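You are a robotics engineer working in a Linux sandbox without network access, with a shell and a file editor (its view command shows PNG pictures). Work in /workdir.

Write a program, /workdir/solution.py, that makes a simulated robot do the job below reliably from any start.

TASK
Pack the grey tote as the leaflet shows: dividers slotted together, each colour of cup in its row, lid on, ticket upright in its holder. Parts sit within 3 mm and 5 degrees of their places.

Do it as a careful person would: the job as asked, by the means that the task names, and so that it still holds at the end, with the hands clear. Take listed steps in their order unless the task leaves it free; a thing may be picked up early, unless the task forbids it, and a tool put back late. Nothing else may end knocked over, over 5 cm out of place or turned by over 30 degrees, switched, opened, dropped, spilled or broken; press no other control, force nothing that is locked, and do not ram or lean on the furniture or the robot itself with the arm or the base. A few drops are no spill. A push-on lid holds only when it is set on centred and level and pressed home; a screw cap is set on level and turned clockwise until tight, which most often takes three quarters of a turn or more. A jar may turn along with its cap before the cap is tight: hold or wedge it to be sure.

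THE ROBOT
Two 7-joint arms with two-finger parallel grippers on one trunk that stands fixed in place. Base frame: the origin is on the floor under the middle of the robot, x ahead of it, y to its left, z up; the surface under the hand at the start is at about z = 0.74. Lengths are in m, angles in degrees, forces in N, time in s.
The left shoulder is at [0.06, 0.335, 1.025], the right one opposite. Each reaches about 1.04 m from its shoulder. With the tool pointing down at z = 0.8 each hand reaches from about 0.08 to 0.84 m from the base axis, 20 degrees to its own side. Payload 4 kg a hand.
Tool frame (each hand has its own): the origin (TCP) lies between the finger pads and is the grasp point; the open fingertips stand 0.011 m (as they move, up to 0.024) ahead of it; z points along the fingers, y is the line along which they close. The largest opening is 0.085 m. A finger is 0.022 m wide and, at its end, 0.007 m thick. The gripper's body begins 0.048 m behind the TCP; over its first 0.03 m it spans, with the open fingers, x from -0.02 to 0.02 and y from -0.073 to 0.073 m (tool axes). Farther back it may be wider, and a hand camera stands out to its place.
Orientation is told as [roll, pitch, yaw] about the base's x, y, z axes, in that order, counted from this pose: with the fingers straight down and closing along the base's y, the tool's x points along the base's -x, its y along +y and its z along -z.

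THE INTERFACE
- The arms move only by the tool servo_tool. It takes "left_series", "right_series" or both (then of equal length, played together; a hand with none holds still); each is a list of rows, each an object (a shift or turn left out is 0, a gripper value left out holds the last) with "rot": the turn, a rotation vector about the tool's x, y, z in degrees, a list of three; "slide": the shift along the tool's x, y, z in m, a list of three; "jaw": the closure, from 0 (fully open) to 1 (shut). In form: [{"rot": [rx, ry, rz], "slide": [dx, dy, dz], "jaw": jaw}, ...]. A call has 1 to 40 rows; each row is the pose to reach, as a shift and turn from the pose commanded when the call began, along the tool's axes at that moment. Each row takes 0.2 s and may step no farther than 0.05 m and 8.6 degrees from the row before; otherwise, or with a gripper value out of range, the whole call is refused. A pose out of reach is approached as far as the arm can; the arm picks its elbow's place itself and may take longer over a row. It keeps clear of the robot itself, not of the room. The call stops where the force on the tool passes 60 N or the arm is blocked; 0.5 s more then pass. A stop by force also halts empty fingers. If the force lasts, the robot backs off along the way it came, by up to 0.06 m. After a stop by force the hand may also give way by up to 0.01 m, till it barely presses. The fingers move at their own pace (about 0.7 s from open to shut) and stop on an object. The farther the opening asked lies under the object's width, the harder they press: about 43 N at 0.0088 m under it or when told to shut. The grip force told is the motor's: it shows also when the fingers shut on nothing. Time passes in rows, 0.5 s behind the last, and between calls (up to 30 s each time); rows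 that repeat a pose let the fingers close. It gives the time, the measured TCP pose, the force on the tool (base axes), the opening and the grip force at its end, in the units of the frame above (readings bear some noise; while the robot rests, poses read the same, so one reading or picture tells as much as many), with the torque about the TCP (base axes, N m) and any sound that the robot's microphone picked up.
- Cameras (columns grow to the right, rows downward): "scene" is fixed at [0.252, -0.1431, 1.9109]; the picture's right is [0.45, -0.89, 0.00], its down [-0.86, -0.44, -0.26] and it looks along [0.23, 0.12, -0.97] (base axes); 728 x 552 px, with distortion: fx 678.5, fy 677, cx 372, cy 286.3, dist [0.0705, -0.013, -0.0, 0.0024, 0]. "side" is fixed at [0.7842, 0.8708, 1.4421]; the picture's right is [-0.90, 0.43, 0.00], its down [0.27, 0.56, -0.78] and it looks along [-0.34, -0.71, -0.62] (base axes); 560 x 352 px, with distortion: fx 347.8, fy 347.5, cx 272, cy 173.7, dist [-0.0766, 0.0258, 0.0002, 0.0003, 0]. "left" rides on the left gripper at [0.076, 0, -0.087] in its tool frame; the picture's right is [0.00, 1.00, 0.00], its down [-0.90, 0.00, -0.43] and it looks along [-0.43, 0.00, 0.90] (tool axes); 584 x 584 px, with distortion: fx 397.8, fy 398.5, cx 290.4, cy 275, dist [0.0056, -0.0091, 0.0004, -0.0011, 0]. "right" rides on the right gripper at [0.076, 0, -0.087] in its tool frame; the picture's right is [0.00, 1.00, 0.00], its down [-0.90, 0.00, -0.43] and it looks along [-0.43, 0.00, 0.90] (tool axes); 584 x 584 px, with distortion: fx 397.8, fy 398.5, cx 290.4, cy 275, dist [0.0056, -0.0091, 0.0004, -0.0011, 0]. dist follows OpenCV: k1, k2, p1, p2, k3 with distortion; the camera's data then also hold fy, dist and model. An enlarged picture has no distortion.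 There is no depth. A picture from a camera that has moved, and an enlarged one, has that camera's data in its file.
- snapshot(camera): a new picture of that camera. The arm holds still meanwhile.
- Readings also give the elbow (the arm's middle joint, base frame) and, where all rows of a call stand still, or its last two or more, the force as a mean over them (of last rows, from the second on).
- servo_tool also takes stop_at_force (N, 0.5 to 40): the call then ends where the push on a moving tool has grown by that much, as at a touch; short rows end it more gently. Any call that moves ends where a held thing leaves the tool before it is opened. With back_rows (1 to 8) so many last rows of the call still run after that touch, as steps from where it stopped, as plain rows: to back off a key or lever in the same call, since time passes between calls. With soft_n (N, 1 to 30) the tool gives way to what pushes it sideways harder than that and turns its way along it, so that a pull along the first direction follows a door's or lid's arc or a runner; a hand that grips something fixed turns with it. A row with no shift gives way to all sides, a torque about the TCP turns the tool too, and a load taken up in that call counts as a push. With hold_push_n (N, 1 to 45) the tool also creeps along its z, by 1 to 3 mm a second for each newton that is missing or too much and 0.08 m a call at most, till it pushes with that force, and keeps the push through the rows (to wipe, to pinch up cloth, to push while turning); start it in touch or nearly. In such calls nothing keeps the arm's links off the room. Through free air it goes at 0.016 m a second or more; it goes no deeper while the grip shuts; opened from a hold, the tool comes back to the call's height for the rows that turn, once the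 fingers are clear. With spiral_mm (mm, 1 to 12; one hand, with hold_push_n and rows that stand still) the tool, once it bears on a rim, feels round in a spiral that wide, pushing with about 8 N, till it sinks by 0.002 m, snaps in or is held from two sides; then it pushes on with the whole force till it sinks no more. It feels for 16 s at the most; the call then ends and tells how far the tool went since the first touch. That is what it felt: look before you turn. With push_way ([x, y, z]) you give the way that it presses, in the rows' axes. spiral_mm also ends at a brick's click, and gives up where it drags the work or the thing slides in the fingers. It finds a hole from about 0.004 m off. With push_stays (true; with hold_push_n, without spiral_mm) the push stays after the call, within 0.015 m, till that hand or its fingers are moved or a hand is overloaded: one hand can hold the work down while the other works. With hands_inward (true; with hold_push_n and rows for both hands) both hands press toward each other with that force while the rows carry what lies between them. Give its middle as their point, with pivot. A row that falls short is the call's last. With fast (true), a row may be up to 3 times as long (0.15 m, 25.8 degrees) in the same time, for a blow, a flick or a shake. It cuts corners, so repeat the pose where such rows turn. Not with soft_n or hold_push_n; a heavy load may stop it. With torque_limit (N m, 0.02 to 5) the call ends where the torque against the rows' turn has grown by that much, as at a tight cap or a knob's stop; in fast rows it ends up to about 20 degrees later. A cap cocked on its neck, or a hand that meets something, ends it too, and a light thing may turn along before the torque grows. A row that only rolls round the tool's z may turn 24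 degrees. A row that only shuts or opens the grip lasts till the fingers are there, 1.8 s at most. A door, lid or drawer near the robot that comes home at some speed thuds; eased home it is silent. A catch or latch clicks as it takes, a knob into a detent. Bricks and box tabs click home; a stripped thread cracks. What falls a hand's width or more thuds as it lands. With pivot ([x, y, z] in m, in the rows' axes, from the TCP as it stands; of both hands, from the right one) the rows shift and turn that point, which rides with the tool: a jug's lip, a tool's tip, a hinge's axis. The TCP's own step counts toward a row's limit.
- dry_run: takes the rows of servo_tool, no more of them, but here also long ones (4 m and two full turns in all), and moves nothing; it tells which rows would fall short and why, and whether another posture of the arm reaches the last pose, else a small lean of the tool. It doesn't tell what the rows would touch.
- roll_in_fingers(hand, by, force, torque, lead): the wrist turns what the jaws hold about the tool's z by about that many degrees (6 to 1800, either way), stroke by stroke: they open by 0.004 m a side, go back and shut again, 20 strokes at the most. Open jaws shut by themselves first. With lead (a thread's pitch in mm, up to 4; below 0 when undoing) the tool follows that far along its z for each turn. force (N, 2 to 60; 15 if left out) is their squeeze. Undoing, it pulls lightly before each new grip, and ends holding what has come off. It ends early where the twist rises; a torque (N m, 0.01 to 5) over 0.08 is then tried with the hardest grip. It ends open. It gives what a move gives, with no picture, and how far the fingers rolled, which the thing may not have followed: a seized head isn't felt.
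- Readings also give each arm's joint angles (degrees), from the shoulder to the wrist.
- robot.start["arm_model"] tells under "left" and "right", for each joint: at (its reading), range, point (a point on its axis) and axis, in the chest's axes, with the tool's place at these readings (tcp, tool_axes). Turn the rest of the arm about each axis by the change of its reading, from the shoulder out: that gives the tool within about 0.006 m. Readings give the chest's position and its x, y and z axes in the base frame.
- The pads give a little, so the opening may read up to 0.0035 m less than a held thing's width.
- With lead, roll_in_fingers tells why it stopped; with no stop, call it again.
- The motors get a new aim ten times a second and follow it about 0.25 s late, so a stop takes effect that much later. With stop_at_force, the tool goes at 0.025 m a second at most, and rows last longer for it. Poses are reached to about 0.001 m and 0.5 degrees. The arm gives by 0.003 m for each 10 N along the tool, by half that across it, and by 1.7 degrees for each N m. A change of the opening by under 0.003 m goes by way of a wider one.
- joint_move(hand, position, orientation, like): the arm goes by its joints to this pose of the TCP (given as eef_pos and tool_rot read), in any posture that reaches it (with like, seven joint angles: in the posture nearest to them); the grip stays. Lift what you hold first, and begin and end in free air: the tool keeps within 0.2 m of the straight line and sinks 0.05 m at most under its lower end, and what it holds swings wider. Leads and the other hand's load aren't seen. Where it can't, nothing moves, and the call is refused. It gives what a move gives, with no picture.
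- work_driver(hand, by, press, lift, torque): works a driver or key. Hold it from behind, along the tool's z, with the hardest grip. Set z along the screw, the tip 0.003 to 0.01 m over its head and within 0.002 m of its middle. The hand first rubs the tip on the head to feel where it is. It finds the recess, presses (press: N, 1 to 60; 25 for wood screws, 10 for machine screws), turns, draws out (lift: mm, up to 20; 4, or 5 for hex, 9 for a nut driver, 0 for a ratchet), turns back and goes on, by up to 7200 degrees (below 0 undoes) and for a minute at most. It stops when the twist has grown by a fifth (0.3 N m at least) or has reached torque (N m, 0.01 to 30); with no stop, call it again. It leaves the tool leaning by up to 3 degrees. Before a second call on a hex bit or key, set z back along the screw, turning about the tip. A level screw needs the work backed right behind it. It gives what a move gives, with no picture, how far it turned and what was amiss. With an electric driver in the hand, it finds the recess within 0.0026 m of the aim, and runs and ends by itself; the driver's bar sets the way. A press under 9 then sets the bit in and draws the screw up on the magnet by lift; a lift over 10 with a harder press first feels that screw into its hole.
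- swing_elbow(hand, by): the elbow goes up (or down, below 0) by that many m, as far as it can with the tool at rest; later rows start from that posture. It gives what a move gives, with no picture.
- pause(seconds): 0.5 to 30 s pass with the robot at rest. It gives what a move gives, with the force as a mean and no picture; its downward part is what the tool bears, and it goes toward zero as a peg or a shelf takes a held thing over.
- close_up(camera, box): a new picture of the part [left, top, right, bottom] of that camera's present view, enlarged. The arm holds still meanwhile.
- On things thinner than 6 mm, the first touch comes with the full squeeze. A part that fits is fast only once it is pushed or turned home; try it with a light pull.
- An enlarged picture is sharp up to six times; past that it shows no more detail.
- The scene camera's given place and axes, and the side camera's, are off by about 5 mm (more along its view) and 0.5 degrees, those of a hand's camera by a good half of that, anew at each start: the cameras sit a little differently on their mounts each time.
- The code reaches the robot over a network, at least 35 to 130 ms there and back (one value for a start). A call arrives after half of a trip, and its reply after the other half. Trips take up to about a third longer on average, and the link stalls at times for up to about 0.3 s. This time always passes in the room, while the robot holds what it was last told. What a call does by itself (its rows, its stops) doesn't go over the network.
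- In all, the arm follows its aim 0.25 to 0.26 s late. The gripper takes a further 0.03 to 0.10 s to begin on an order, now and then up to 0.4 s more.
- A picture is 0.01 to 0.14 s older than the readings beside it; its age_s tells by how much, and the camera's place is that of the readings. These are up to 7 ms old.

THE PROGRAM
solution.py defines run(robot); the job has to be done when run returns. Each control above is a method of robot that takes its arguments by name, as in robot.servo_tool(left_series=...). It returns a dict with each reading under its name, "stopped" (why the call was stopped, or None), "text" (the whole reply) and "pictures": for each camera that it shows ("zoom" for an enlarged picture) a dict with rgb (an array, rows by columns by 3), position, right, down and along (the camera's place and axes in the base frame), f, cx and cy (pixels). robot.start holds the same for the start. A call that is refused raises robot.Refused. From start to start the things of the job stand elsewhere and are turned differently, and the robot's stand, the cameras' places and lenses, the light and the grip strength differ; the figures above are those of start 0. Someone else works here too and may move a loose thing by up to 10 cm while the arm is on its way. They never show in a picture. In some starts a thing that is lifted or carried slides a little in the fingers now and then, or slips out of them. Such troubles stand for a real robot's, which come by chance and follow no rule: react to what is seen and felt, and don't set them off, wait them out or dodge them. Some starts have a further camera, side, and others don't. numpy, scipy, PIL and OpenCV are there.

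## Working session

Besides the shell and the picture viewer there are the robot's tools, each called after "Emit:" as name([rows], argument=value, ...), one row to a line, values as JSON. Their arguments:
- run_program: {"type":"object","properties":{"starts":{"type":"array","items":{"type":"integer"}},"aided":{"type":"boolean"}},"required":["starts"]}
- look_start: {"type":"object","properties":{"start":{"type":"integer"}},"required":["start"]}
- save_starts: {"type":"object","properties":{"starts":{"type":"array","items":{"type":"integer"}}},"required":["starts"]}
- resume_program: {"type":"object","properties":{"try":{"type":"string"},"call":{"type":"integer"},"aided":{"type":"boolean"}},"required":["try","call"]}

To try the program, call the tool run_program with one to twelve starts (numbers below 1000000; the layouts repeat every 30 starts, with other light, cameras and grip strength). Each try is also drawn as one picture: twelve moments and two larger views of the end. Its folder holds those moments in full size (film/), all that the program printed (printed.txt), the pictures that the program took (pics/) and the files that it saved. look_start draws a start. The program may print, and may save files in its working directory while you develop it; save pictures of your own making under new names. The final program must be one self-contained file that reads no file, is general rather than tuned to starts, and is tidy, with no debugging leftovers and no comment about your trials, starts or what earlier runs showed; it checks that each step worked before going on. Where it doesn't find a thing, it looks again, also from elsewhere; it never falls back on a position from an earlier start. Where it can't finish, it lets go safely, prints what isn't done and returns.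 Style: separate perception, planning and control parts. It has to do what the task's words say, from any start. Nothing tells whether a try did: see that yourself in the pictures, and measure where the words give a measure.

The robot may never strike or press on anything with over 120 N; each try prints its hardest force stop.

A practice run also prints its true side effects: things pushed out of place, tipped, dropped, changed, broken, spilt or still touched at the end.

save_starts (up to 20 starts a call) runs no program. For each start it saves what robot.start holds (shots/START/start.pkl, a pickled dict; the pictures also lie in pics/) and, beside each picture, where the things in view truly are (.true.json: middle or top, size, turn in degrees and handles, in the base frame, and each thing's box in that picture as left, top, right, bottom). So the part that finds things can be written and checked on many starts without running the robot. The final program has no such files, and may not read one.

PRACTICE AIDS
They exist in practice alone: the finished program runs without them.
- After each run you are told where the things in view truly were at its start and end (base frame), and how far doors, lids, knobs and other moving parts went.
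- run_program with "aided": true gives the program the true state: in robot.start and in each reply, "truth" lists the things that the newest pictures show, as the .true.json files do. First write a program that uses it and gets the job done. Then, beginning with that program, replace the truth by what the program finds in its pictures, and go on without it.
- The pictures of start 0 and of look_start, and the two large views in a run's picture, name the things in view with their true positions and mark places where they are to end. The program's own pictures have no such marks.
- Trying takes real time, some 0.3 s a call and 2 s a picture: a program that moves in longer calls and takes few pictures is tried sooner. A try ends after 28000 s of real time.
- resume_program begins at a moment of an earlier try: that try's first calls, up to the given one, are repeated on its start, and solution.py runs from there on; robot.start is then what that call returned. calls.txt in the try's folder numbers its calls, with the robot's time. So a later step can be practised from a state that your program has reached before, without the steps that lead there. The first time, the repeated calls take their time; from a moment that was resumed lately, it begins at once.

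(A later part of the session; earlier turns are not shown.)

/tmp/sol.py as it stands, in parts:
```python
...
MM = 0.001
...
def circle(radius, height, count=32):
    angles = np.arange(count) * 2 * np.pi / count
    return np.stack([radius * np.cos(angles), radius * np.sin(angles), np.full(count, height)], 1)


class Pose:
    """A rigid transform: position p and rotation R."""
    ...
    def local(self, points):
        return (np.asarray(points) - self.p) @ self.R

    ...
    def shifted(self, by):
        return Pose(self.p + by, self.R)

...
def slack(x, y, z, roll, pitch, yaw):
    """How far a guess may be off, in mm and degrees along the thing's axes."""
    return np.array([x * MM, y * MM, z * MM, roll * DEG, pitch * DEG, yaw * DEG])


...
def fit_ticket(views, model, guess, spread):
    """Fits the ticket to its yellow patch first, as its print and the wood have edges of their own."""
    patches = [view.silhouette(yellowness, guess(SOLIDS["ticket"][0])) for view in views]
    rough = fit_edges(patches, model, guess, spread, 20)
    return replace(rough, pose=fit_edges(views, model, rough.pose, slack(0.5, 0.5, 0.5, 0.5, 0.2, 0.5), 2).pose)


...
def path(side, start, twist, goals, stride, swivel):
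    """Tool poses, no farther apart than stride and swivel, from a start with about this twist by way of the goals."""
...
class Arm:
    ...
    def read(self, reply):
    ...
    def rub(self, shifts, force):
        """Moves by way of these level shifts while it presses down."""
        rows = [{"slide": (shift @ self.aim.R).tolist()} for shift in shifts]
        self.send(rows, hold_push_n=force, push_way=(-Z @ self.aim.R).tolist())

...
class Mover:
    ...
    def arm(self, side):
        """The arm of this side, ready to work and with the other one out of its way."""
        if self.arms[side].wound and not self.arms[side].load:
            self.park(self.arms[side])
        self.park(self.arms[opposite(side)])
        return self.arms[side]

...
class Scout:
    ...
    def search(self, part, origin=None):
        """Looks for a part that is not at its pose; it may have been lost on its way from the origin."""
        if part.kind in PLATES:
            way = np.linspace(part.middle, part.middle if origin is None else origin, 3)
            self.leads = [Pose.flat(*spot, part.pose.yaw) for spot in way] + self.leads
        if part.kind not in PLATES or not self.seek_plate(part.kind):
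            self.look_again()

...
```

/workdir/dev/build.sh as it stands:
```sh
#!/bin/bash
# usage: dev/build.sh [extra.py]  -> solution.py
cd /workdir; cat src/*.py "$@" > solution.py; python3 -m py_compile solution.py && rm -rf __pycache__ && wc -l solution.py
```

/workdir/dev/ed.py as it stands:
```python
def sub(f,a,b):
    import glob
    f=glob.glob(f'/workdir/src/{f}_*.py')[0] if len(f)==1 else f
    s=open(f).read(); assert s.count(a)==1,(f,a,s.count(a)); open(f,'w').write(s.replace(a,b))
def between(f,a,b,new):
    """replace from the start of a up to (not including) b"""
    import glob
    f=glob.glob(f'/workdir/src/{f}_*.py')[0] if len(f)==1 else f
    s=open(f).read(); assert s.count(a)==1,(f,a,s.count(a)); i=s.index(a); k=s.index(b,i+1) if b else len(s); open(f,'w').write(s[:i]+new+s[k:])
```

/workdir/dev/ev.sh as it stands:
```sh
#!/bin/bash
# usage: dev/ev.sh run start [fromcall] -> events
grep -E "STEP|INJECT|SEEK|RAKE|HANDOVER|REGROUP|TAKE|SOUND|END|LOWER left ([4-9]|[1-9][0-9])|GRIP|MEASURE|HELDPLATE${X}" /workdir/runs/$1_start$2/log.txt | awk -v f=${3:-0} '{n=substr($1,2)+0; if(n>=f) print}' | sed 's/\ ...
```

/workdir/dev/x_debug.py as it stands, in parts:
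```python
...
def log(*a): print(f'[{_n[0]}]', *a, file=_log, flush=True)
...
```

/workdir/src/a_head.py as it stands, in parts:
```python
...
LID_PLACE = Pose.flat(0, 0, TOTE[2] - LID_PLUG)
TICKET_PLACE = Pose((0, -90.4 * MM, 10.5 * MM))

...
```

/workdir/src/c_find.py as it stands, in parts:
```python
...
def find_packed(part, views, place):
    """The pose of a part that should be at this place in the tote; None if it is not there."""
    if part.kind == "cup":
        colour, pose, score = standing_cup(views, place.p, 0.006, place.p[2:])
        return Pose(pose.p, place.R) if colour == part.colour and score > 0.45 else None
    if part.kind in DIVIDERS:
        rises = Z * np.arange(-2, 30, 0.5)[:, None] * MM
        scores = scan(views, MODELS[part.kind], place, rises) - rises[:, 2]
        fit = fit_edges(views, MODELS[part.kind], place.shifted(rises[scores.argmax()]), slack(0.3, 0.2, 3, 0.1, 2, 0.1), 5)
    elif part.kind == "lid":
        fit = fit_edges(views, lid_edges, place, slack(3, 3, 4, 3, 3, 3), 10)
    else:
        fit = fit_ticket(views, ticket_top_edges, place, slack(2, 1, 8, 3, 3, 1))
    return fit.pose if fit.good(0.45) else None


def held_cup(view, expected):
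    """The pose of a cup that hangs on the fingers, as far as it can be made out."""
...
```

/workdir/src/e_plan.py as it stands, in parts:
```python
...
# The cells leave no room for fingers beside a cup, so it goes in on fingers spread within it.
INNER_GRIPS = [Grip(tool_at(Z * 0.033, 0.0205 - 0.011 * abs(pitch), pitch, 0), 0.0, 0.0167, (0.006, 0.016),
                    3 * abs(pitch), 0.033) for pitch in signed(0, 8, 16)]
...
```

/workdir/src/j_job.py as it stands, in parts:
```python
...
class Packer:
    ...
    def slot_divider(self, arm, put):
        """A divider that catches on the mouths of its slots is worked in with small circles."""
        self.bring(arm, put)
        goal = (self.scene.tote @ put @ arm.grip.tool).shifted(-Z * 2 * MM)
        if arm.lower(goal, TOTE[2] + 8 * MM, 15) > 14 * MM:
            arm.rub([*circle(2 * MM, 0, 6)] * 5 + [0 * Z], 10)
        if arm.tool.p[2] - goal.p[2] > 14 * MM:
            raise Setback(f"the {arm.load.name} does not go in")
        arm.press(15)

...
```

View /workdir/runs/026_start4/film.png

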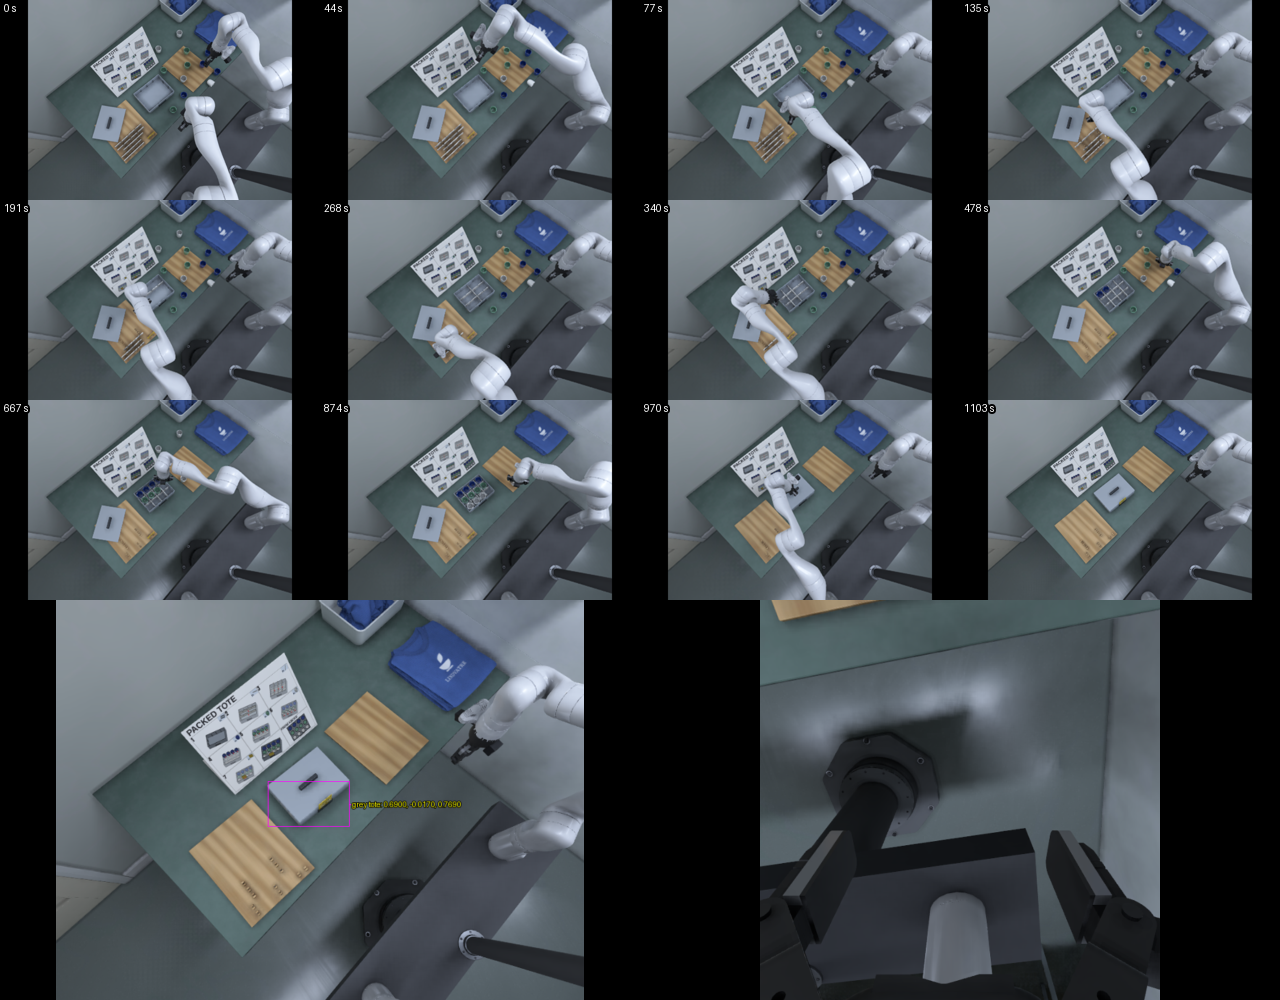

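```bash
cd /workdir && python3 - <<'E'
import re,glob
for f in sorted(glob.glob('runs/02[16]_*/log.txt')+glob.glob('runs/01[68]_*/log.txt')):
    L=open(f).read().split('\n'); out=[]
    def z(l):
        m=re.search(r'\[\s*(-?[\d.]+)\s+(-?[\d.]+)\s+(-?[\d.]+)\s*\] w(\S+).*F \[\s*(\S+)\s+(\S+)\s+([-\d.]+)',l); return m and (float(m[3]),float(m[7]),'STOP' in l)
    for i,l in enumerate(L):
        if 'TAKE ticket' in l:
            g=next((k for k in range(i,len(L)) if 'GRIP' in L[k]),None); t=next((k for k in range(i,len(L)) if 'THREAD True' in L[k]),None)
            if g and t:
                p=next((k for k in range(t,len(L)) if 'PACKED ticket' in L[k]),None)
                zg=z(L[g-1])[0]
                print(f[5:-8],l.split('pitch')[1],[(round(z(L[k])[0]-zg+8,1),)+z(L[k])[1:] for k in (t-1,t+1,t+2) if z(L[k])], p and L[p].split('ticket')[1])
            break
E
```

```text
018_start123  10 [(10.0, 1.4, False), (10.4, -0.2, False), (10.5, 0.1, False)]  [ 0.  -0.5 -2.   1.7 -0.6  0.2]
018_start125  -0 [(9.9, 1.1, False), (10.3, -1.4, False), (10.5, -0.4, False)]  [-0.9 -0.  -0.1  1.1  1.5 -0.1]
018_start129  -0 [(10.0, 0.9, False), (9.7, 0.1, False), (9.7, 0.3, False)]  [-0.6 -0.3 -1.2  1.   0.3 -0. ]
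018_start130  -0 [(9.9, 1.6, False), (10.0, 1.0, False), (9.9, 0.2, False)]  [ 0.6 -0.4 -1.2  1.3 -0.1  0. ]
018_start132  -0 [(10.2, -0.5, False), (11.7, 0.6, False), (11.7, 0.9, False)]  [ 0.5  0.2 -1.9 -0.3 -0.6 -0.2]
021_start133  -0 [(10.5, -0.1, False), (11.6, 0.5, False), (12.0, -0.6, False)]  [-0.9 -0.2 -1.8  2.   0.   0.3]
021_start134  -0 [(10.0, 0.1, True), (10.9, -0.5, False), (11.2, -0.1, False)]  [ 0.6  0.1 -1.1  0.8  0.6 -0. ]
021_start135  -0 [(10.3, 1.2, False), (10.2, 0.0, False), (10.3, 0.4, False)]  [-0.1 -0.2 -0.8 -0.1  0.1  0. ]
021_start144  -0 [(10.1, 1.7, False), (9.9, 0.4, False), (9.8, -0.3, False)]  [ 1.2 -0.3  0.2  0.1 -0.3 -0. ]
021_start152  -0 [(10.2, 1.0, True), (10.2, 1.2, False), (10.2, 0.6, False)]  [-1.6 -0.3  0.3  0.2  0.8  0.3]
021_start161  10 [(12.2, 4.0, False), (12.1, 4.3, False), (9.9, 0.7, False)]  [-0.6  0.3 -0.6 -0.  -0.2  0.1]
026_start0  -0 [(9.9, 1.6, False), (10.6, -0.2, False), (11.0, -0.5, False)]  [-0.6 -0.2 -1.7  3.   0.   0.2]
026_start126  30 [(10.2, -0.3, False), (11.2, -0.5, False), (12.1, 0.1, False)]  [ 0.  -0.4 -1.9  2.2  0.1 -0.1]
026_start127  -0 [(9.9, 0.9, True), (9.9, 1.4, True), (9.8, -0.2, False)]  [-0.5  0.2  0.3 -0.4  0.2  0. ]
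026_start4  -0 [(9.9, 3.8, False), (9.9, 2.2, False), (8.9, 0.2, False)]  [ 0.3 -0.1 -2.7 -0.7 -0.   0.2]
```

```bash
cd /workdir && cp -r src src_026 && python3 - <<'E'
import sys; sys.path.insert(0,'dev')
from ed import *
sub('a','Pose((0, -90.4 * MM, 10.5 * MM))','Pose((0, -90.4 * MM, 10 * MM))')
sub('c','''        fit = fit_ticket(views, ticket_top_edges, place, slack(2, 1, 8, 3, 3, 1))
''','''        fit = fit_ticket(views, ticket_top_edges, place, slack(2, 1, 8, 3, 3, 1))
        # Its thin top gives the height only roughly; a ticket that is this low rests on the holder's floor.
        rise = place.local(fit.pose.p)[2]
        fit.pose = fit.pose.shifted(-Z * rise * (rise < 2.5 * MM))
''')
sub('e','0.0, 0.0167, (0.006, 0.016),','0.0, 0.0167, (0.003, 0.016),')
sub('j','''            arm.rub([*circle(2 * MM, 0, 6)] * 5 + [0 * Z], 10)
''','''            arm.rub((goal.p - arm.tool.p) * (1, 1, 0) + ([*circle(2 * MM, 0, 6)] * 5 + [0 * Z]), 10)
''')
E
dev/build.sh dev/x_debug.py && python3 -c "
import numpy as np, solution as s
print(((s.X)*(1,1,0)+([*s.circle(.002,0,6)]*5+[0*s.Z])).shape)"
```

```text
2585 solution.py
(31, 3)
```

Emit:
run_program(starts=[181,196,197,198,199,200,201,202,203,205,206,207])

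```text
start 181: the program ran to its end; ended at 1240 s after 721 calls; force stops 0; side effects: none; picture: runs/027_start181/film.png
truly, at the start (base frame, m): grey tote middle [0.587, -0.019, 0.769], turned 25.0 degrees; long divider middle [0.523, 0.353, 0.766], turned -89.0 degrees; long divider middle [0.549, 0.353, 0.766], turned -89.0 degrees; short divider middle [0.443, 0.389, 0.766], turned -89.0 degrees; short divider middle [0.469, 0.39, 0.766], turned -89.0 degrees; short divider middle [0.496, 0.352, 0.766], turned -89.0 degrees; white tasting cup middle [0.52, -0.528, 0.761], turned 15.0 degrees; white tasting cup middle [0.443, -0.539, 0.763], turned -74.0 degrees; white tasting cup middle [0.663, -0.24, 0.771], turned -73.0 degrees; white tasting cup middle [0.727, -0.528, 0.761], turned 12.0 degrees; green tasting cup middle [0.572, -0.238, 0.771], turned -16.0 degrees; green tasting cup middle [0.685, -0.416, 0.771], turned -32.0 degrees; green tasting cup middle [0.641, -0.497, 0.763], turned 144.0 degrees; green tasting cup middle [0.492, -0.176, 0.761], turned 1.0 degrees; blue tasting cup middle [0.556, -0.356, 0.771], turned -14.0 degrees; blue tasting cup middle [0.824, -0.336, 0.761], turned 104.0 degrees
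truly, at the end (base frame, m): grey tote middle [0.596, -0.024, 0.769], turned 24.0 degrees; long divider middle [0.583, 0.005, 0.762], turned -156.0 degrees; long divider middle [0.607, -0.048, 0.762], turned -156.0 degrees; short divider middle [0.594, -0.021, 0.762], turned 114.0 degrees; short divider middle [0.542, -0.046, 0.762], turned 115.0 degrees; short divider middle [0.648, 0.002, 0.762], turned 114.0 degrees; white tasting cup middle [0.645, -0.062, 0.767], turned 102.0 degrees; white tasting cup middle [0.593, -0.087, 0.767], turned 20.0 degrees; white tasting cup middle [0.539, -0.11, 0.767], turned 19.0 degrees; white tasting cup middle [0.697, -0.038, 0.767], turned 101.0 degrees; green tasting cup middle [0.568, -0.034, 0.767], turned 8.0 degrees; green tasting cup middle [0.621, -0.009, 0.767], turned 15.0 degrees; green tasting cup middle [0.516, -0.058, 0.767], turned -102.0 degrees; green tasting cup middle [0.673, 0.015, 0.767], turned -85.0 degrees; blue tasting cup middle [0.491, -0.005, 0.767], turned 99.0 degrees; blue tasting cup middle [0.651, 0.068, 0.767], turned 76.0 degrees
The tote is packed.

start 196: the program ran to its end; ended at 1095 s after 600 calls; force stops 0; side effects: none; picture: runs/027_start196/film.png
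truly, at the start (base frame, m): grey tote middle [0.561, 0.095, 0.769], turned -153.0 degrees; long divider middle [0.483, 0.411, 0.766], turned -90.0 degrees; long divider middle [0.51, 0.412, 0.766], turned -90.0 degrees; short divider middle [0.404, 0.449, 0.766], turned -90.0 degrees; short divider middle [0.43, 0.449, 0.766], turned -90.0 degrees; short divider middle [0.457, 0.411, 0.766], turned -90.0 degrees; white tasting cup middle [0.61, -0.102, 0.763], turned 12.0 degrees; white tasting cup middle [0.608, -0.209, 0.771], turned -64.0 degrees; white tasting cup middle [0.418, -0.324, 0.771], turned 85.0 degrees; white tasting cup middle [0.647, -0.327, 0.771], turned -29.0 degrees; green tasting cup middle [0.544, -0.352, 0.771], turned -105.0 degrees; green tasting cup middle [0.781, -0.19, 0.763], turned -44.0 degrees; green tasting cup middle [0.795, -0.332, 0.763], turned -72.0 degrees; green tasting cup middle [0.558, -0.431, 0.763], turned -58.0 degrees; blue tasting cup middle [0.432, -0.436, 0.761], turned 19.0 degrees; blue tasting cup middle [0.511, -0.087, 0.763], turned -12.0 degrees
truly, at the end (base frame, m): grey tote middle [0.56, 0.1, 0.769], turned -152.0 degrees; long divider middle [0.575, 0.071, 0.762], turned -153.0 degrees; long divider middle [0.548, 0.123, 0.762], turned -152.0 degrees; short divider middle [0.562, 0.097, 0.762], turned 118.0 degrees; short divider middle [0.613, 0.124, 0.762], turned 117.0 degrees; short divider middle [0.51, 0.071, 0.762], turned 118.0 degrees; white tasting cup middle [0.612, 0.19, 0.767], turned 175.0 degrees; white tasting cup middle [0.458, 0.109, 0.767], turned 31.0 degrees; white tasting cup middle [0.508, 0.136, 0.767], turned 67.0 degrees; white tasting cup middle [0.56, 0.164, 0.767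], turned 108.0 degrees; green tasting cup middle [0.535, 0.084, 0.767], turned 13.0 degrees; green tasting cup middle [0.64, 0.138, 0.767], turned -13.0 degrees; green tasting cup middle [0.485, 0.057, 0.767], turned 26.0 degrees; green tasting cup middle [0.587, 0.111, 0.767], turned 60.0 degrees; blue tasting cup middle [0.511, 0.005, 0.767], turned 80.0 degrees; blue tasting cup middle [0.665, 0.087, 0.767], turned 105.0 degrees
a blue cup: the blue cup is no longer where it was
The tote is packed.

start 197: the program ran to its end; ended at 1118 s after 660 calls; force stops 0; side effects: none; picture: runs/027_start197/film.png
truly, at the start (base frame, m): grey tote middle [0.573, 0.054, 0.769], turned 62.0 degrees; long divider middle [0.492, 0.406, 0.766], turned -89.0 degrees; long divider middle [0.518, 0.407, 0.766], turned -89.0 degrees; short divider middle [0.412, 0.443, 0.766], turned -89.0 degrees; short divider middle [0.438, 0.443, 0.766], turned -89.0 degrees; short divider middle [0.465, 0.406, 0.766], turned -89.0 degrees; white tasting cup middle [0.409, -0.308, 0.771], turned 159.0 degrees; white tasting cup middle [0.587, -0.447, 0.763], turned -24.0 degrees; white tasting cup middle [0.613, -0.238, 0.771], turned 165.0 degrees; white tasting cup middle [0.663, -0.496, 0.763], turned -7.0 degrees; green tasting cup middle [0.356, -0.23, 0.761], turned 88.0 degrees; green tasting cup middle [0.514, -0.323, 0.771], turned -99.0 degrees; green tasting cup middle [0.845, -0.278, 0.763], turned 101.0 degrees; green tasting cup middle [0.598, -0.334, 0.771], turned -24.0 degrees; blue tasting cup middle [0.437, -0.384, 0.771], turned -90.0 degrees; blue tasting cup middle [0.43, -0.474, 0.763], turned 115.0 degrees
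truly, at the end (base frame, m): grey tote middle [0.577, 0.042, 0.769], turned 61.0 degrees; long divider middle [0.548, 0.058, 0.762], turned 61.0 degrees; long divider middle [0.599, 0.03, 0.762], turned 61.0 degrees; short divider middle [0.573, 0.044, 0.762], turned 151.0 degrees; short divider middle [0.546, -0.007, 0.762], turned 151.0 degrees; short divider middle [0.602, 0.094, 0.762], turned 151.0 degrees; white tasting cup middle [0.666, 0.092, 0.767], turned 107.0 degrees; white tasting cup middle [0.611, -0.01, 0.767], turned 9.0 degrees; white tasting cup middle [0.582, -0.059, 0.767], turned -157.0 degrees; white tasting cup middle [0.638, 0.041, 0.767], turned 58.0 degrees; green tasting cup middle [0.614, 0.119, 0.767], turned -139.0 degrees; green tasting cup middle [0.559, 0.018, 0.767], turned 30.0 degrees; green tasting cup middle [0.588, 0.07, 0.767], turned -10.0 degrees; green tasting cup middle [0.532, -0.034, 0.767], turned 100.0 degrees; blue tasting cup middle [0.536, 0.098, 0.767], turned -79.0 degrees; blue tasting cup middle [0.508, 0.046, 0.767], turned 131.0 degrees
a short divider: the short divider does not go in
The tote is packed.

start 198: the program ran to its end; ended at 1139 s after 660 calls; force stops 0; side effects: none; picture: runs/027_start198/film.png
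truly, at the start (base frame, m): grey tote middle [0.606, 0.039, 0.769], turned 82.0 degrees; long divider middle [0.512, 0.354, 0.766], turned -88.0 degrees; long divider middle [0.539, 0.355, 0.766], turned -88.0 degrees; short divider middle [0.432, 0.389, 0.766], turned -88.0 degrees; short divider middle [0.458, 0.39, 0.766], turned -88.0 degrees; short divider middle [0.486, 0.353, 0.766], turned -88.0 degrees; white tasting cup middle [0.754, -0.354, 0.771], turned -174.0 degrees; white tasting cup middle [0.534, -0.253, 0.771], turned 74.0 degrees; white tasting cup middle [0.64, -0.138, 0.763], turned -92.0 degrees; white tasting cup middle [0.769, -0.447, 0.763], turned -19.0 degrees; green tasting cup middle [0.448, 0.016, 0.763], turned 99.0 degrees; green tasting cup middle [0.608, -0.23, 0.771], turned -154.0 degrees; green tasting cup middle [0.593, -0.476, 0.763], turned 9.0 degrees; green tasting cup middle [0.757, -0.242, 0.771], turned 104.0 degrees; blue tasting cup middle [0.648, -0.299, 0.771], turned -94.0 degrees; blue tasting cup middle [0.682, -0.486, 0.761], turned -160.0 degrees
truly, at the end (base frame, m): grey tote middle [0.607, 0.037, 0.769], turned 82.0 degrees; long divider middle [0.575, 0.041, 0.762], turned 82.0 degrees; long divider middle [0.632, 0.033, 0.762], turned 82.0 degrees; short divider middle [0.604, 0.037, 0.762], turned 172.0 degrees; short divider middle [0.596, -0.02, 0.762], turned 172.0 degrees; short divider middle [0.611, 0.094, 0.762], turned 172.0 degrees; white tasting cup middle [0.649, -0.056, 0.767], turned -161.0 degrees; white tasting cup middle [0.674, 0.117, 0.767], turned 36.0 degrees; white tasting cup middle [0.664, 0.059, 0.767], turned -142.0 degrees; white tasting cup middle [0.656, 0.001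, 0.767], turned -26.0 degrees; green tasting cup middle [0.607, 0.067, 0.767], turned 69.0 degrees; green tasting cup middle [0.6, 0.008, 0.767], turned 154.0 degrees; green tasting cup middle [0.592, -0.049, 0.767], turned -180.0 degrees; green tasting cup middle [0.615, 0.123, 0.767], turned -151.0 degrees; blue tasting cup middle [0.533, -0.041, 0.767], turned -34.0 degrees; blue tasting cup middle [0.558, 0.132, 0.767], turned -23.0 degrees
The tote is packed.

start 199: the program ran to its end; ended at 1410 s after 717 calls; force stops 0; side effects: none; picture: runs/027_start199/film.png
truly, at the start (base frame, m): grey tote middle [0.653, 0.096, 0.769], turned -91.0 degrees; long divider middle [0.627, 0.423, 0.766], turned -86.0 degrees; long divider middle [0.653, 0.425, 0.766], turned -86.0 degrees; short divider middle [0.545, 0.455, 0.766], turned -86.0 degrees; short divider middle [0.571, 0.457, 0.766], turned -86.0 degrees; short divider middle [0.6, 0.422, 0.766], turned -86.0 degrees; white tasting cup middle [0.674, -0.431, 0.763], turned 141.0 degrees; white tasting cup middle [0.556, -0.242, 0.771], turned -169.0 degrees; white tasting cup middle [0.774, -0.409, 0.763], turned 175.0 degrees; white tasting cup middle [0.852, -0.16, 0.771], turned -59.0 degrees; green tasting cup middle [0.654, -0.248, 0.771], turned -87.0 degrees; green tasting cup middle [0.742, -0.315, 0.771], turned -113.0 degrees; green tasting cup middle [0.727, -0.082, 0.763], turned -33.0 degrees; green tasting cup middle [0.658, -0.347, 0.771], turned -6.0 degrees; blue tasting cup middle [1.003, -0.344, 0.763], turned 91.0 degrees; blue tasting cup middle [0.57, -0.072, 0.763], turned 87.0 degrees
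truly, at the end (base frame, m): grey tote middle [0.656, 0.091, 0.769], turned -91.0 degrees; long divider middle [0.688, 0.091, 0.762], turned 89.0 degrees; long divider middle [0.63, 0.091, 0.762], turned 89.0 degrees; short divider middle [0.66, 0.091, 0.762], turned 179.0 degrees; short divider middle [0.66, 0.149, 0.762], turned 179.0 degrees; short divider middle [0.659, 0.032, 0.762], turned 179.0 degrees; white tasting cup middle [0.601, 0.062, 0.767], turned -38.0 degrees; white tasting cup middle [0.602, 0.121, 0.767], turned -34.0 degrees; white tasting cup middle [0.602, 0.179, 0.767], turned -30.0 degrees; white tasting cup middle [0.6, 0.005, 0.767], turned 144.0 degrees; green tasting cup middle [0.659, 0.062, 0.767], turned -26.0 degrees; green tasting cup middle [0.659, 0.004, 0.767], turned 44.0 degrees; green tasting cup middle [0.661, 0.178, 0.767], turned -45.0 degrees; green tasting cup middle [0.659, 0.12, 0.767], turned 82.0 degrees; blue tasting cup middle [0.716, 0.003, 0.767], turned 73.0 degrees; blue tasting cup middle [0.717, 0.119, 0.767], turned 158.0 degrees
the lid: no arm can bring a lid to its place
the lid: no arm can bring a lid to its place
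the lid: no arm can bring a lid to its place
the lid: no arm can bring a lid to its place
the lid: no arm can bring a lid to its place
the lid: no arm can bring a lid to its place
the lid: no arm can bring a lid to its place
the lid: no arm can bring a lid to its place
Not done: the lid, the ticket

start 200: the program ran to its end; ended at 1152 s after 648 calls; force stops 0; side effects: none; picture: runs/027_start200/film.png
truly, at the start (base frame, m): grey tote middle [0.527, 0.06, 0.769], turned 172.0 degrees; long divider middle [0.509, 0.414, 0.766], turned -91.0 degrees; long divider middle [0.535, 0.413, 0.766], turned -91.0 degrees; short divider middle [0.429, 0.452, 0.766], turned -91.0 degrees; short divider middle [0.456, 0.452, 0.766], turned -91.0 degrees; short divider middle [0.482, 0.414, 0.766], turned -91.0 degrees; white tasting cup middle [0.383, -0.438, 0.763], turned 15.0 degrees; white tasting cup middle [0.521, -0.208, 0.771], turned 106.0 degrees; white tasting cup middle [0.449, -0.099, 0.763], turned 75.0 degrees; white tasting cup middle [0.503, -0.486, 0.763], turned 117.0 degrees; green tasting cup middle [0.356, -0.211, 0.761], turned 76.0 degrees; green tasting cup middle [0.696, -0.097, 0.763], turned -4.0 degrees; green tasting cup middle [0.893, -0.32, 0.763], turned 179.0 degrees; green tasting cup middle [0.701, 0.032, 0.763], turned 82.0 degrees; blue tasting cup middle [0.686, -0.477, 0.761], turned -3.0 degrees; blue tasting cup middle [0.613, -0.293, 0.771], turned -31.0 degrees
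truly, at the end (base frame, m): grey tote middle [0.529, 0.063, 0.769], turned 171.0 degrees; long divider middle [0.533, 0.088, 0.762], turned 171.0 degrees; long divider middle [0.524, 0.031, 0.762], turned 171.0 degrees; short divider middle [0.528, 0.059, 0.762], turned 81.0 degrees; short divider middle [0.586, 0.05, 0.762], turned 81.0 degrees; short divider middle [0.472, 0.069, 0.762], turned 81.0 degrees; white tasting cup middle [0.452, 0.131, 0.767], turned 7.0 degrees; white tasting cup middle [0.567, 0.112, 0.767], turned -96.0 degrees; green tasting cup middle [0.441, 0.073, 0.767], turned 9.0 degrees; green tasting cup middle [0.556, 0.054, 0.767], turned 53.0 degrees; green tasting cup middle [0.5, 0.063, 0.767], turned 36.0 degrees; green tasting cup middle [0.614, 0.046, 0.767], turned 96.0 degrees; blue tasting cup middle [0.49, 0.006, 0.767], turned -45.0 degrees; blue tasting cup middle [0.604, -0.011, 0.767], turned 125.0 degrees; blue tasting cup middle [0.434, 0.017, 0.767], turned -166.0 degrees; tote lid middle [0.529, 0.06, 0.807], turned 171.0 degrees
a long divider: the long divider slipped in the fingers
The tote is packed.

start 201: the program ran to its end; ended at 2027 s after 1072 calls; force stops 0; side effects: none; picture: runs/027_start201/film.png
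truly, at the start (base frame, m): grey tote middle [0.541, -0.006, 0.769], turned -134.0 degrees; long divider middle [0.519, 0.325, 0.766], turned -86.0 degrees; long divider middle [0.546, 0.327, 0.766], turned -86.0 degrees; short divider middle [0.437, 0.356, 0.766], turned -86.0 degrees; short divider middle [0.464, 0.358, 0.766], turned -86.0 degrees; short divider middle [0.493, 0.323, 0.766], turned -86.0 degrees; white tasting cup middle [0.424, -0.301, 0.763], turned -125.0 degrees; white tasting cup middle [0.516, -0.463, 0.763], turned 137.0 degrees; white tasting cup middle [0.908, -0.365, 0.763], turned 126.0 degrees; white tasting cup middle [0.628, -0.369, 0.771], turned -117.0 degrees; green tasting cup middle [0.472, -0.194, 0.771], turned -1.0 degrees; green tasting cup middle [0.642, -0.282, 0.771], turned -171.0 degrees; green tasting cup middle [0.64, -0.473, 0.763], turned 15.0 degrees; green tasting cup middle [0.508, -0.259, 0.771], turned -179.0 degrees; blue tasting cup middle [0.43, -0.414, 0.763], turned -15.0 degrees; blue tasting cup middle [0.737, -0.221, 0.771], turned 107.0 degrees
truly, at the end (base frame, m): grey tote middle [0.536, -0.004, 0.769], turned -134.0 degrees; long divider middle [0.559, -0.026, 0.762], turned 46.0 degrees; long divider middle [0.518, 0.014, 0.762], turned 46.0 degrees; short divider middle [0.539, -0.006, 0.762], turned -44.0 degrees; short divider middle [0.579, 0.035, 0.762], turned -44.0 degrees; short divider middle [0.498, -0.047, 0.762], turned -44.0 degrees; white tasting cup middle [0.437, -0.028, 0.767], turned -59.0 degrees; white tasting cup middle [0.517, 0.054, 0.767], turned 109.0 degrees; white tasting cup middle [0.477, 0.013, 0.767], turned -120.0 degrees; white tasting cup middle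 [0.557, 0.096, 0.767], turned 37.0 degrees; green tasting cup middle [0.478, -0.07, 0.767], turned 109.0 degrees; green tasting cup middle [0.598, 0.058, 0.767], turned -63.0 degrees; green tasting cup middle [0.517, -0.026, 0.767], turned 61.0 degrees; green tasting cup middle [0.558, 0.015, 0.767], turned -64.0 degrees; blue tasting cup middle [0.599, -0.025, 0.767], turned 144.0 degrees; blue tasting cup middle [0.64, 0.016, 0.767], turned 177.0 degrees
a short divider: the short divider slipped in the fingers
the ticket: the ticket is not in its place
the ticket: the ticket is no longer where it was
the ticket: the ticket is no longer where it was
the ticket: the ticket is no longer where it was
the ticket: the ticket is no longer where it was
the ticket: the ticket is no longer where it was
the ticket: the ticket is no longer where it was
the ticket: the ticket is no longer where it was
Not done: the ticket

start 202: the program ran to its end; ended at 1103 s after 663 calls; force stops 0; side effects: none; picture: runs/027_start202/film.png
truly, at the start (base frame, m): grey tote middle [0.574, 0.023, 0.769], turned -112.0 degrees; long divider middle [0.509, 0.396, 0.766], turned -90.0 degrees; long divider middle [0.536, 0.396, 0.766], turned -90.0 degrees; short divider middle [0.43, 0.433, 0.766], turned -90.0 degrees; short divider middle [0.456, 0.433, 0.766], turned -90.0 degrees; short divider middle [0.483, 0.396, 0.766], turned -90.0 degrees; white tasting cup middle [0.357, -0.381, 0.761], turned -84.0 degrees; white tasting cup middle [0.476, -0.393, 0.771], turned 175.0 degrees; white tasting cup middle [0.506, -0.184, 0.771], turned -85.0 degrees; white tasting cup middle [0.634, -0.461, 0.763], turned 91.0 degrees; green tasting cup middle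 [0.372, -0.223, 0.763], turned -159.0 degrees; green tasting cup middle [0.548, -0.311, 0.771], turned -8.0 degrees; green tasting cup middle [0.613, -0.222, 0.771], turned -177.0 degrees; green tasting cup middle [0.706, -0.203, 0.771], turned -98.0 degrees; blue tasting cup middle [0.51, -0.479, 0.763], turned 125.0 degrees; blue tasting cup middle [0.377, -0.304, 0.763], turned 176.0 degrees
truly, at the end (base frame, m): grey tote middle [0.575, 0.025, 0.769], turned -113.0 degrees; long divider middle [0.605, 0.012, 0.762], turned 67.0 degrees; long divider middle [0.551, 0.035, 0.762], turned 67.0 degrees; short divider middle [0.578, 0.023, 0.762], turned 157.0 degrees; short divider middle [0.601, 0.078, 0.762], turned 157.0 degrees; short divider middle [0.556, -0.029, 0.762], turned 157.0 degrees; white tasting cup middle [0.491, -0.034, 0.767], turned 149.0 degrees; white tasting cup middle [0.513, 0.02, 0.767], turned -65.0 degrees; white tasting cup middle [0.559, 0.126, 0.767], turned -67.0 degrees; green tasting cup middle [0.544, -0.056, 0.767], turned -115.0 degrees; green tasting cup middle [0.589, 0.05, 0.767], turned 126.0 degrees; green tasting cup middle [0.566, -0.004, 0.767], turned -42.0 degrees; green tasting cup middle [0.612, 0.103, 0.767], turned 37.0 degrees; blue tasting cup middle [0.62, -0.025, 0.767], turned -48.0 degrees; blue tasting cup middle [0.597, -0.078, 0.767], turned -27.0 degrees; blue tasting cup middle [0.666, 0.081, 0.767], turned -16.0 degrees
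The tote is packed.

start 203: the program ran to its end; ended at 2151 s after 738 calls; force stops 0; side effects: none; picture: runs/027_start203/film.png
truly, at the start (base frame, m): grey tote middle [0.602, 0.136, 0.769], turned -1.0 degrees; long divider middle [0.461, 0.41, 0.766], turned -90.0 degrees; long divider middle [0.488, 0.411, 0.766], turned -90.0 degrees; short divider middle [0.382, 0.448, 0.766], turned -90.0 degrees; short divider middle [0.408, 0.448, 0.766], turned -90.0 degrees; short divider middle [0.435, 0.41, 0.766], turned -90.0 degrees; white tasting cup middle [0.379, -0.29, 0.763], turned 26.0 degrees; white tasting cup middle [0.711, -0.438, 0.763], turned -93.0 degrees; white tasting cup middle [0.702, -0.026, 0.763], turned 116.0 degrees; white tasting cup middle [0.713, -0.367, 0.771], turned 5.0 degrees; green tasting cup middle [0.61, -0.177, 0.771], turned -82.0 degrees; green tasting cup middle [0.454, -0.343, 0.771], turned 109.0 degrees; green tasting cup middle [0.459, -0.257, 0.771], turned 24.0 degrees; green tasting cup middle [0.55, -0.103, 0.763], turned -175.0 degrees; blue tasting cup middle [0.534, -0.312, 0.771], turned -97.0 degrees; blue tasting cup middle [0.435, -0.063, 0.763], turned 0.0 degrees
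truly, at the end (base frame, m): grey tote middle [0.599, 0.138, 0.769], turned -1.0 degrees; long divider middle [0.389, 0.459, 0.765], turned -90.0 degrees; long divider middle [0.599, 0.17, 0.762], turned 179.0 degrees; short divider middle [0.379, 0.447, 0.766], turned -90.0 degrees; short divider middle [0.406, 0.447, 0.766], turned -90.0 degrees; short divider middle [0.433, 0.41, 0.766], turned -90.0 degrees; white tasting cup middle [0.379, -0.29, 0.763], turned 26.0 degrees; white tasting cup middle [0.711, -0.438, 0.763], turned -93.0 degrees; white tasting cup middle [0.702, -0.026, 0.763], turned 116.0 degrees; white tasting cup middle [0.713, -0.367, 0.771], turned 5.0 degrees; green tasting cup middle [0.61, -0.177, 0.771], turned -82.0 degrees; green tasting cup middle [0.454, -0.343, 0.771], turned 109.0 degrees; green tasting cup middle [0.459, -0.257, 0.771], turned 24.0 degrees; green tasting cup middle [0.55, -0.103, 0.763], turned -175.0 degrees; blue tasting cup middle [0.534, -0.312, 0.771], turned -97.0 degrees; blue tasting cup middle [0.435, -0.063, 0.763], turned 0.0 degrees
the first look round: the pictures of the tote disagree
a long divider: the long divider is no longer where it was
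a long divider: the long divider does not go in
a long divider: no long divider is in sight
a long divider: the long divider is no longer where it was
a long divider: the long divider is no longer where it was
a long divider: the long divider is no longer where it was
a long divider: the long divider is no longer where it was
a long divider: the long divider is no longer where it was
a long divider: the long divider is no longer where it was
a long divider: the long divider is no longer where it was
Not done: a long divider, a short divider, a short divider, a short divider, a blue cup, a blue cup, a blue cup, a blue cup, a green cup, a green cup, a green cup, a green cup, a white cup, a white cup, a white cup, a white cup, the check of the cups, the lid, the ticket

start 205: the program ran to its end; ended at 1022 s after 608 calls; force stops 0; side effects: none; picture: runs/027_start205/film.png
truly, at the start (base frame, m): grey tote middle [0.644, -0.029, 0.769], turned 87.0 degrees; long divider middle [0.527, 0.318, 0.766], turned -92.0 degrees; long divider middle [0.553, 0.317, 0.766], turned -92.0 degrees; short divider middle [0.448, 0.358, 0.766], turned -92.0 degrees; short divider middle [0.475, 0.357, 0.766], turned -92.0 degrees; short divider middle [0.5, 0.319, 0.766], turned -92.0 degrees; white tasting cup middle [0.458, -0.344, 0.771], turned 44.0 degrees; white tasting cup middle [0.701, -0.538, 0.763], turned 66.0 degrees; white tasting cup middle [0.615, -0.23, 0.771], turned 149.0 degrees; white tasting cup middle [0.624, -0.513, 0.763], turned -85.0 degrees; green tasting cup middle [0.482, -0.17, 0.763], turned -158.0 degrees; green tasting cup middle [0.868, -0.367, 0.763], turned -174.0 degrees; green tasting cup middle [0.826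, -0.457, 0.761], turned -79.0 degrees; green tasting cup middle [0.665, -0.433, 0.771], turned -89.0 degrees; blue tasting cup middle [0.677, -0.341, 0.771], turned -109.0 degrees; blue tasting cup middle [0.566, -0.354, 0.771], turned 69.0 degrees
truly, at the end (base frame, m): grey tote middle [0.644, -0.029, 0.769], turned 87.0 degrees; long divider middle [0.612, -0.028, 0.762], turned -93.0 degrees; long divider middle [0.67, -0.03, 0.762], turned -93.0 degrees; short divider middle [0.641, -0.029, 0.762], turned 177.0 degrees; short divider middle [0.638, -0.087, 0.762], turned 177.0 degrees; short divider middle [0.644, 0.029, 0.762], turned -3.0 degrees; white tasting cup middle [0.704, 0.056, 0.767], turned 162.0 degrees; white tasting cup middle [0.695, -0.118, 0.767], turned 108.0 degrees; white tasting cup middle [0.7, -0.003, 0.767], turned -149.0 degrees; white tasting cup middle [0.697, -0.06, 0.767], turned -43.0 degrees; green tasting cup middle [0.639, -0.058, 0.767], turned -138.0 degrees; green tasting cup middle [0.642, -0.001, 0.767], turned 140.0 degrees; green tasting cup middle [0.644, 0.057, 0.767], turned 23.0 degrees; green tasting cup middle [0.637, -0.116, 0.767], turned -72.0 degrees; blue tasting cup middle [0.583, 0.002, 0.767], turned -48.0 degrees; blue tasting cup middle [0.587, 0.06, 0.767], turned 156.0 degrees
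The tote is packed.

start 206: the program ran to its end; ended at 940 s after 511 calls; force stops 0; side effects: none; picture: runs/027_start206/film.png
truly, at the start (base frame, m): grey tote middle [0.532, -0.041, 0.769], turned 7.0 degrees; long divider middle [0.477, 0.346, 0.766], turned -89.0 degrees; long divider middle [0.504, 0.346, 0.766], turned -89.0 degrees; short divider middle [0.397, 0.382, 0.766], turned -89.0 degrees; short divider middle [0.424, 0.382, 0.766], turned -89.0 degrees; short divider middle [0.451, 0.345, 0.766], turned -89.0 degrees; white tasting cup middle [0.594, -0.537, 0.763], turned 163.0 degrees; white tasting cup middle [0.48, -0.418, 0.771], turned -16.0 degrees; white tasting cup middle [0.371, -0.26, 0.763], turned -93.0 degrees; white tasting cup middle [0.737, -0.517, 0.763], turned -34.0 degrees; green tasting cup middle [0.475, -0.33, 0.771], turned -66.0 degrees; green tasting cup middle [0.816, -0.391, 0.763], turned 150.0 degrees; green tasting cup middle [0.499, -0.533, 0.763], turned -37.0 degrees; green tasting cup middle [0.566, -0.434, 0.771], turned 151.0 degrees; blue tasting cup middle [0.415, -0.536, 0.763], turned 170.0 degrees; blue tasting cup middle [0.372, -0.364, 0.763], turned 157.0 degrees
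truly, at the end (base frame, m): grey tote middle [0.534, -0.041, 0.769], turned 7.0 degrees; long divider middle [0.531, -0.009, 0.762], turned -173.0 degrees; long divider middle [0.538, -0.067, 0.762], turned -173.0 degrees; short divider middle [0.534, -0.038, 0.762], turned 97.0 degrees; short divider middle [0.476, -0.045, 0.762], turned 97.0 degrees; short divider middle [0.592, -0.031, 0.762], turned 97.0 degrees; white tasting cup middle [0.454, -0.107, 0.767], turned -100.0 degrees; white tasting cup middle [0.57, -0.093, 0.767], turned 149.0 degrees; white tasting cup middle [0.628, -0.086, 0.767], turned 93.0 degrees; white tasting cup middle [0.513, -0.098, 0.767], turned -4.0 degrees; green tasting cup middle [0.563, -0.035, 0.767], turned -36.0 degrees; green tasting cup middle [0.622, -0.028, 0.767], turned 141.0 degrees; green tasting cup middle [0.447, -0.049, 0.767], turned 62.0 degrees; green tasting cup middle [0.505, -0.041, 0.767], turned -156.0 degrees; blue tasting cup middle [0.497, 0.017, 0.767], turned -158.0 degrees; blue tasting cup middle [0.614, 0.031, 0.767], turned 94.0 degrees
a long divider: the long divider is not in the fingers
a short divider: the short divider slipped in the fingers
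The tote is packed.

start 207: the program ran to its end; ended at 1221 s after 762 calls; force stops 0; side effects: none; picture: runs/027_start207/film.png
truly, at the start (base frame, m): grey tote middle [0.542, 0.038, 0.769], turned -91.0 degrees; long divider middle [0.482, 0.354, 0.766], turned -91.0 degrees; long divider middle [0.508, 0.353, 0.766], turned -91.0 degrees; short divider middle [0.403, 0.393, 0.766], turned -91.0 degrees; short divider middle [0.429, 0.392, 0.766], turned -91.0 degrees; short divider middle [0.455, 0.354, 0.766], turned -91.0 degrees; white tasting cup middle [0.614, -0.459, 0.763], turned -20.0 degrees; white tasting cup middle [0.439, -0.424, 0.771], turned -92.0 degrees; white tasting cup middle [0.388, -0.038, 0.763], turned -44.0 degrees; white tasting cup middle [0.739, -0.444, 0.763], turned -69.0 degrees; green tasting cup middle [0.488, -0.241, 0.771], turned -93.0 degrees; green tasting cup middle [0.605, -0.24, 0.771], turned -96.0 degrees; green tasting cup middle [0.702, -0.199, 0.771], turned -3.0 degrees; green tasting cup middle [0.461, -0.133, 0.763], turned -130.0 degrees; blue tasting cup middle [0.37, -0.467, 0.763], turned -87.0 degrees; blue tasting cup middle [0.847, -0.253, 0.763], turned -56.0 degrees
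truly, at the end (base frame, m): grey tote middle [0.547, 0.035, 0.769], turned -92.0 degrees; long divider middle [0.58, 0.034, 0.762], turned 88.0 degrees; long divider middle [0.521, 0.036, 0.762], turned 88.0 degrees; short divider middle [0.55, 0.035, 0.762], turned 178.0 degrees; short divider middle [0.553, 0.093, 0.762], turned 178.0 degrees; short divider middle [0.549, -0.023, 0.762], turned 178.0 degrees; white tasting cup middle [0.495, 0.123, 0.767], turned 159.0 degrees; white tasting cup middle [0.49, 0.008, 0.767], turned -49.0 degrees; white tasting cup middle [0.492, 0.067, 0.767], turned -51.0 degrees; green tasting cup middle [0.548, -0.052, 0.767], turned 61.0 degrees; green tasting cup middle [0.551, 0.064, 0.767], turned -31.0 degrees; green tasting cup middle [0.553, 0.122, 0.767], turned 152.0 degrees; green tasting cup middle [0.55, 0.006, 0.767], turned 161.0 degrees; blue tasting cup middle [0.61, 0.12, 0.767], turned 45.0 degrees; blue tasting cup middle [0.606, -0.054, 0.767], turned 132.0 degrees; blue tasting cup middle [0.608, 0.004, 0.767], turned 168.0 degrees
a long divider: the long divider does not go in
a blue cup: the fingers missed the blue cup
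a blue cup: the blue cup is no longer where it was
The tote is packed.
```

```bash
cd /workdir; grep -E "STOCK (lid|flats)" runs/027_start199/log.txt | cut -c1-140; echo; N=70 dev/ev.sh 027 203; 
```

```text
[52] STOCK lid [778.  423.4 747.7] yaw 93.9 tilt 0.9
[52] STOCK flats 152 cloth 21071 tote [656.   95.8 740. ] yaw -91.0 tilt 0.0
[581] STOCK lid [777.2 423.1 746.9] yaw 93.8 tilt 0.5
[581] STOCK flats 92 cloth 28621 tote [658.8  90.7 740. ] yaw -90.9 tilt 0.0
[601] STOCK lid [776.5 422.4 749.6] yaw 94.0 tilt 0.4
[601] STOCK flats 93 cloth 23049 tote [658.5  91.  740. ] yaw -90.8 tilt 0.0
[620] STOCK lid [776.4 423.7 747.5] yaw 94.0 tilt 0.9
[620] STOCK flats 95 cloth 23073 tote [658.9  91.  740. ] yaw -90.8 tilt 0.0
[638] STOCK lid [776.9 423.5 748.3] yaw 93.9 tilt 0.2
[638] STOCK flats 93 cloth 28712 tote [659.  91. 740.] yaw -90.9 tilt 0.0
[658] STOCK lid [776.6 422.9 749.2] yaw 94.0 tilt 0.3
[658] STOCK flats 94 cloth 23460 tote [658.6  90.9 740. ] yaw -90.8 tilt 0.0
[677] STOCK lid [776.7 423.7 747.6] yaw 94.0 tilt 0.8
[677] STOCK flats 95 cloth 23194 tote [658.8  90.9 740. ] yaw -90.8 tilt 0.0
[695] STOCK lid [776.8 423.3 748.1] yaw 93.9 tilt 0.2
[695] STOCK flats 93 cloth 28727 tote [659.  91. 740.] yaw -90.9 tilt 0.0
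[716] STOCK lid [776.7 422.4 749.3] yaw 94.1 tilt 0.4
[716] STOCK flats 93 cloth 23131 tote [658.3  91.  740. ] yaw -90.8 tilt 0.0

[0] STEP the first look round
[52] REGROUP the pictures of the tote disagree
[103] STEP bringing the tote within reach
[103] STEP a long
[103] TAKE long [461.1 411.7 748. ] yaw -89.4 tilt 0.1 left c1.2 x0 f12 p-0
[107] MEASURE long [461.7 411.4 747.7] yaw -89.5 tilt 0.0 shift [ 0.6 -0.3 -0.3]
[109] MEASURE long [460.8 411.2 747.7] yaw -89.6 tilt 0.0 shift [-1.  -0.3  0. ]
[120] GRIP 2.9
[147] TAKE long [602.6 167.8 739.9] yaw -0.5 tilt 0.0 left c0.6 x0 f12 p-0
[181] SEEK long False
[201] REGROUP the long is no longer where it was
[201] TAKE long [487.6 411.9 748. ] yaw -89.4 tilt 0.0 left c0.7 x0 f12 p-0
[204] MEASURE long [488.7 410.9 747.8] yaw -89.5 tilt 0.0 shift [ 1.1 -1.  -0.2]
[206] MEASURE long [487.1 411.7 747.8] yaw -89.3 tilt 0.0 shift [-1.6  0.8  0. ]
[213] GRIP 2.5
[221] LOWER left 27.4
[222] REGROUP the long does not go in
[234] TAKE long [486.3 409.2 747.2] yaw -89.5 tilt 0.6 left c2.0 x-3 f12 p-10
[236] MEASURE long [487.1 408.2 748. ] yaw -89.3 tilt 0.0 shift [ 0.7 -1.   0.8]
[238] MEASURE long [485.5 409.6 748. ] yaw -89.4 tilt 0.0 shift [-1.6  1.3 -0. ]
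[245] GRIP 2.9
[257] STEP a long
[308] SEEK long False
[308] REGROUP no long is in sight
[339] SEEK long [773.5 126.7 741.7] yaw 89.1 tilt 3.2
[383] SEEK long False
[402] REGROUP the long is no longer where it was
[436] SEEK long [771.3 131.6 745. ] yaw 89.5 tilt 1.8
[480] SEEK long False
[498] REGROUP the long is no longer where it was
[535] SEEK long [779.2 129.8 732.5] yaw 90.5 tilt 2.4
[580] SEEK long False
[598] REGROUP the long is no longer where it was
[638] SEEK long [760.8 126.9 762.6] yaw 90.3 tilt 1.0
[659] SEEK long [772.8 136.5 742.7] yaw 90.2 tilt 1.1
[659] REGROUP the long is no longer where it was
[687] SEEK long [398.8 459.5 753.8] yaw 90.8 tilt 27.7
[687] REGROUP the long is no longer where it was
[715] SEEK long [768.3 135.8 749.8] yaw 89.5 tilt 1.9
[715] REGROUP the long is no longer where it was
[736] SEEK long [768.5 127.2 750. ] yaw -89.4 tilt 113.2
[736] REGROUP the long is no longer where it was
[738] END
```

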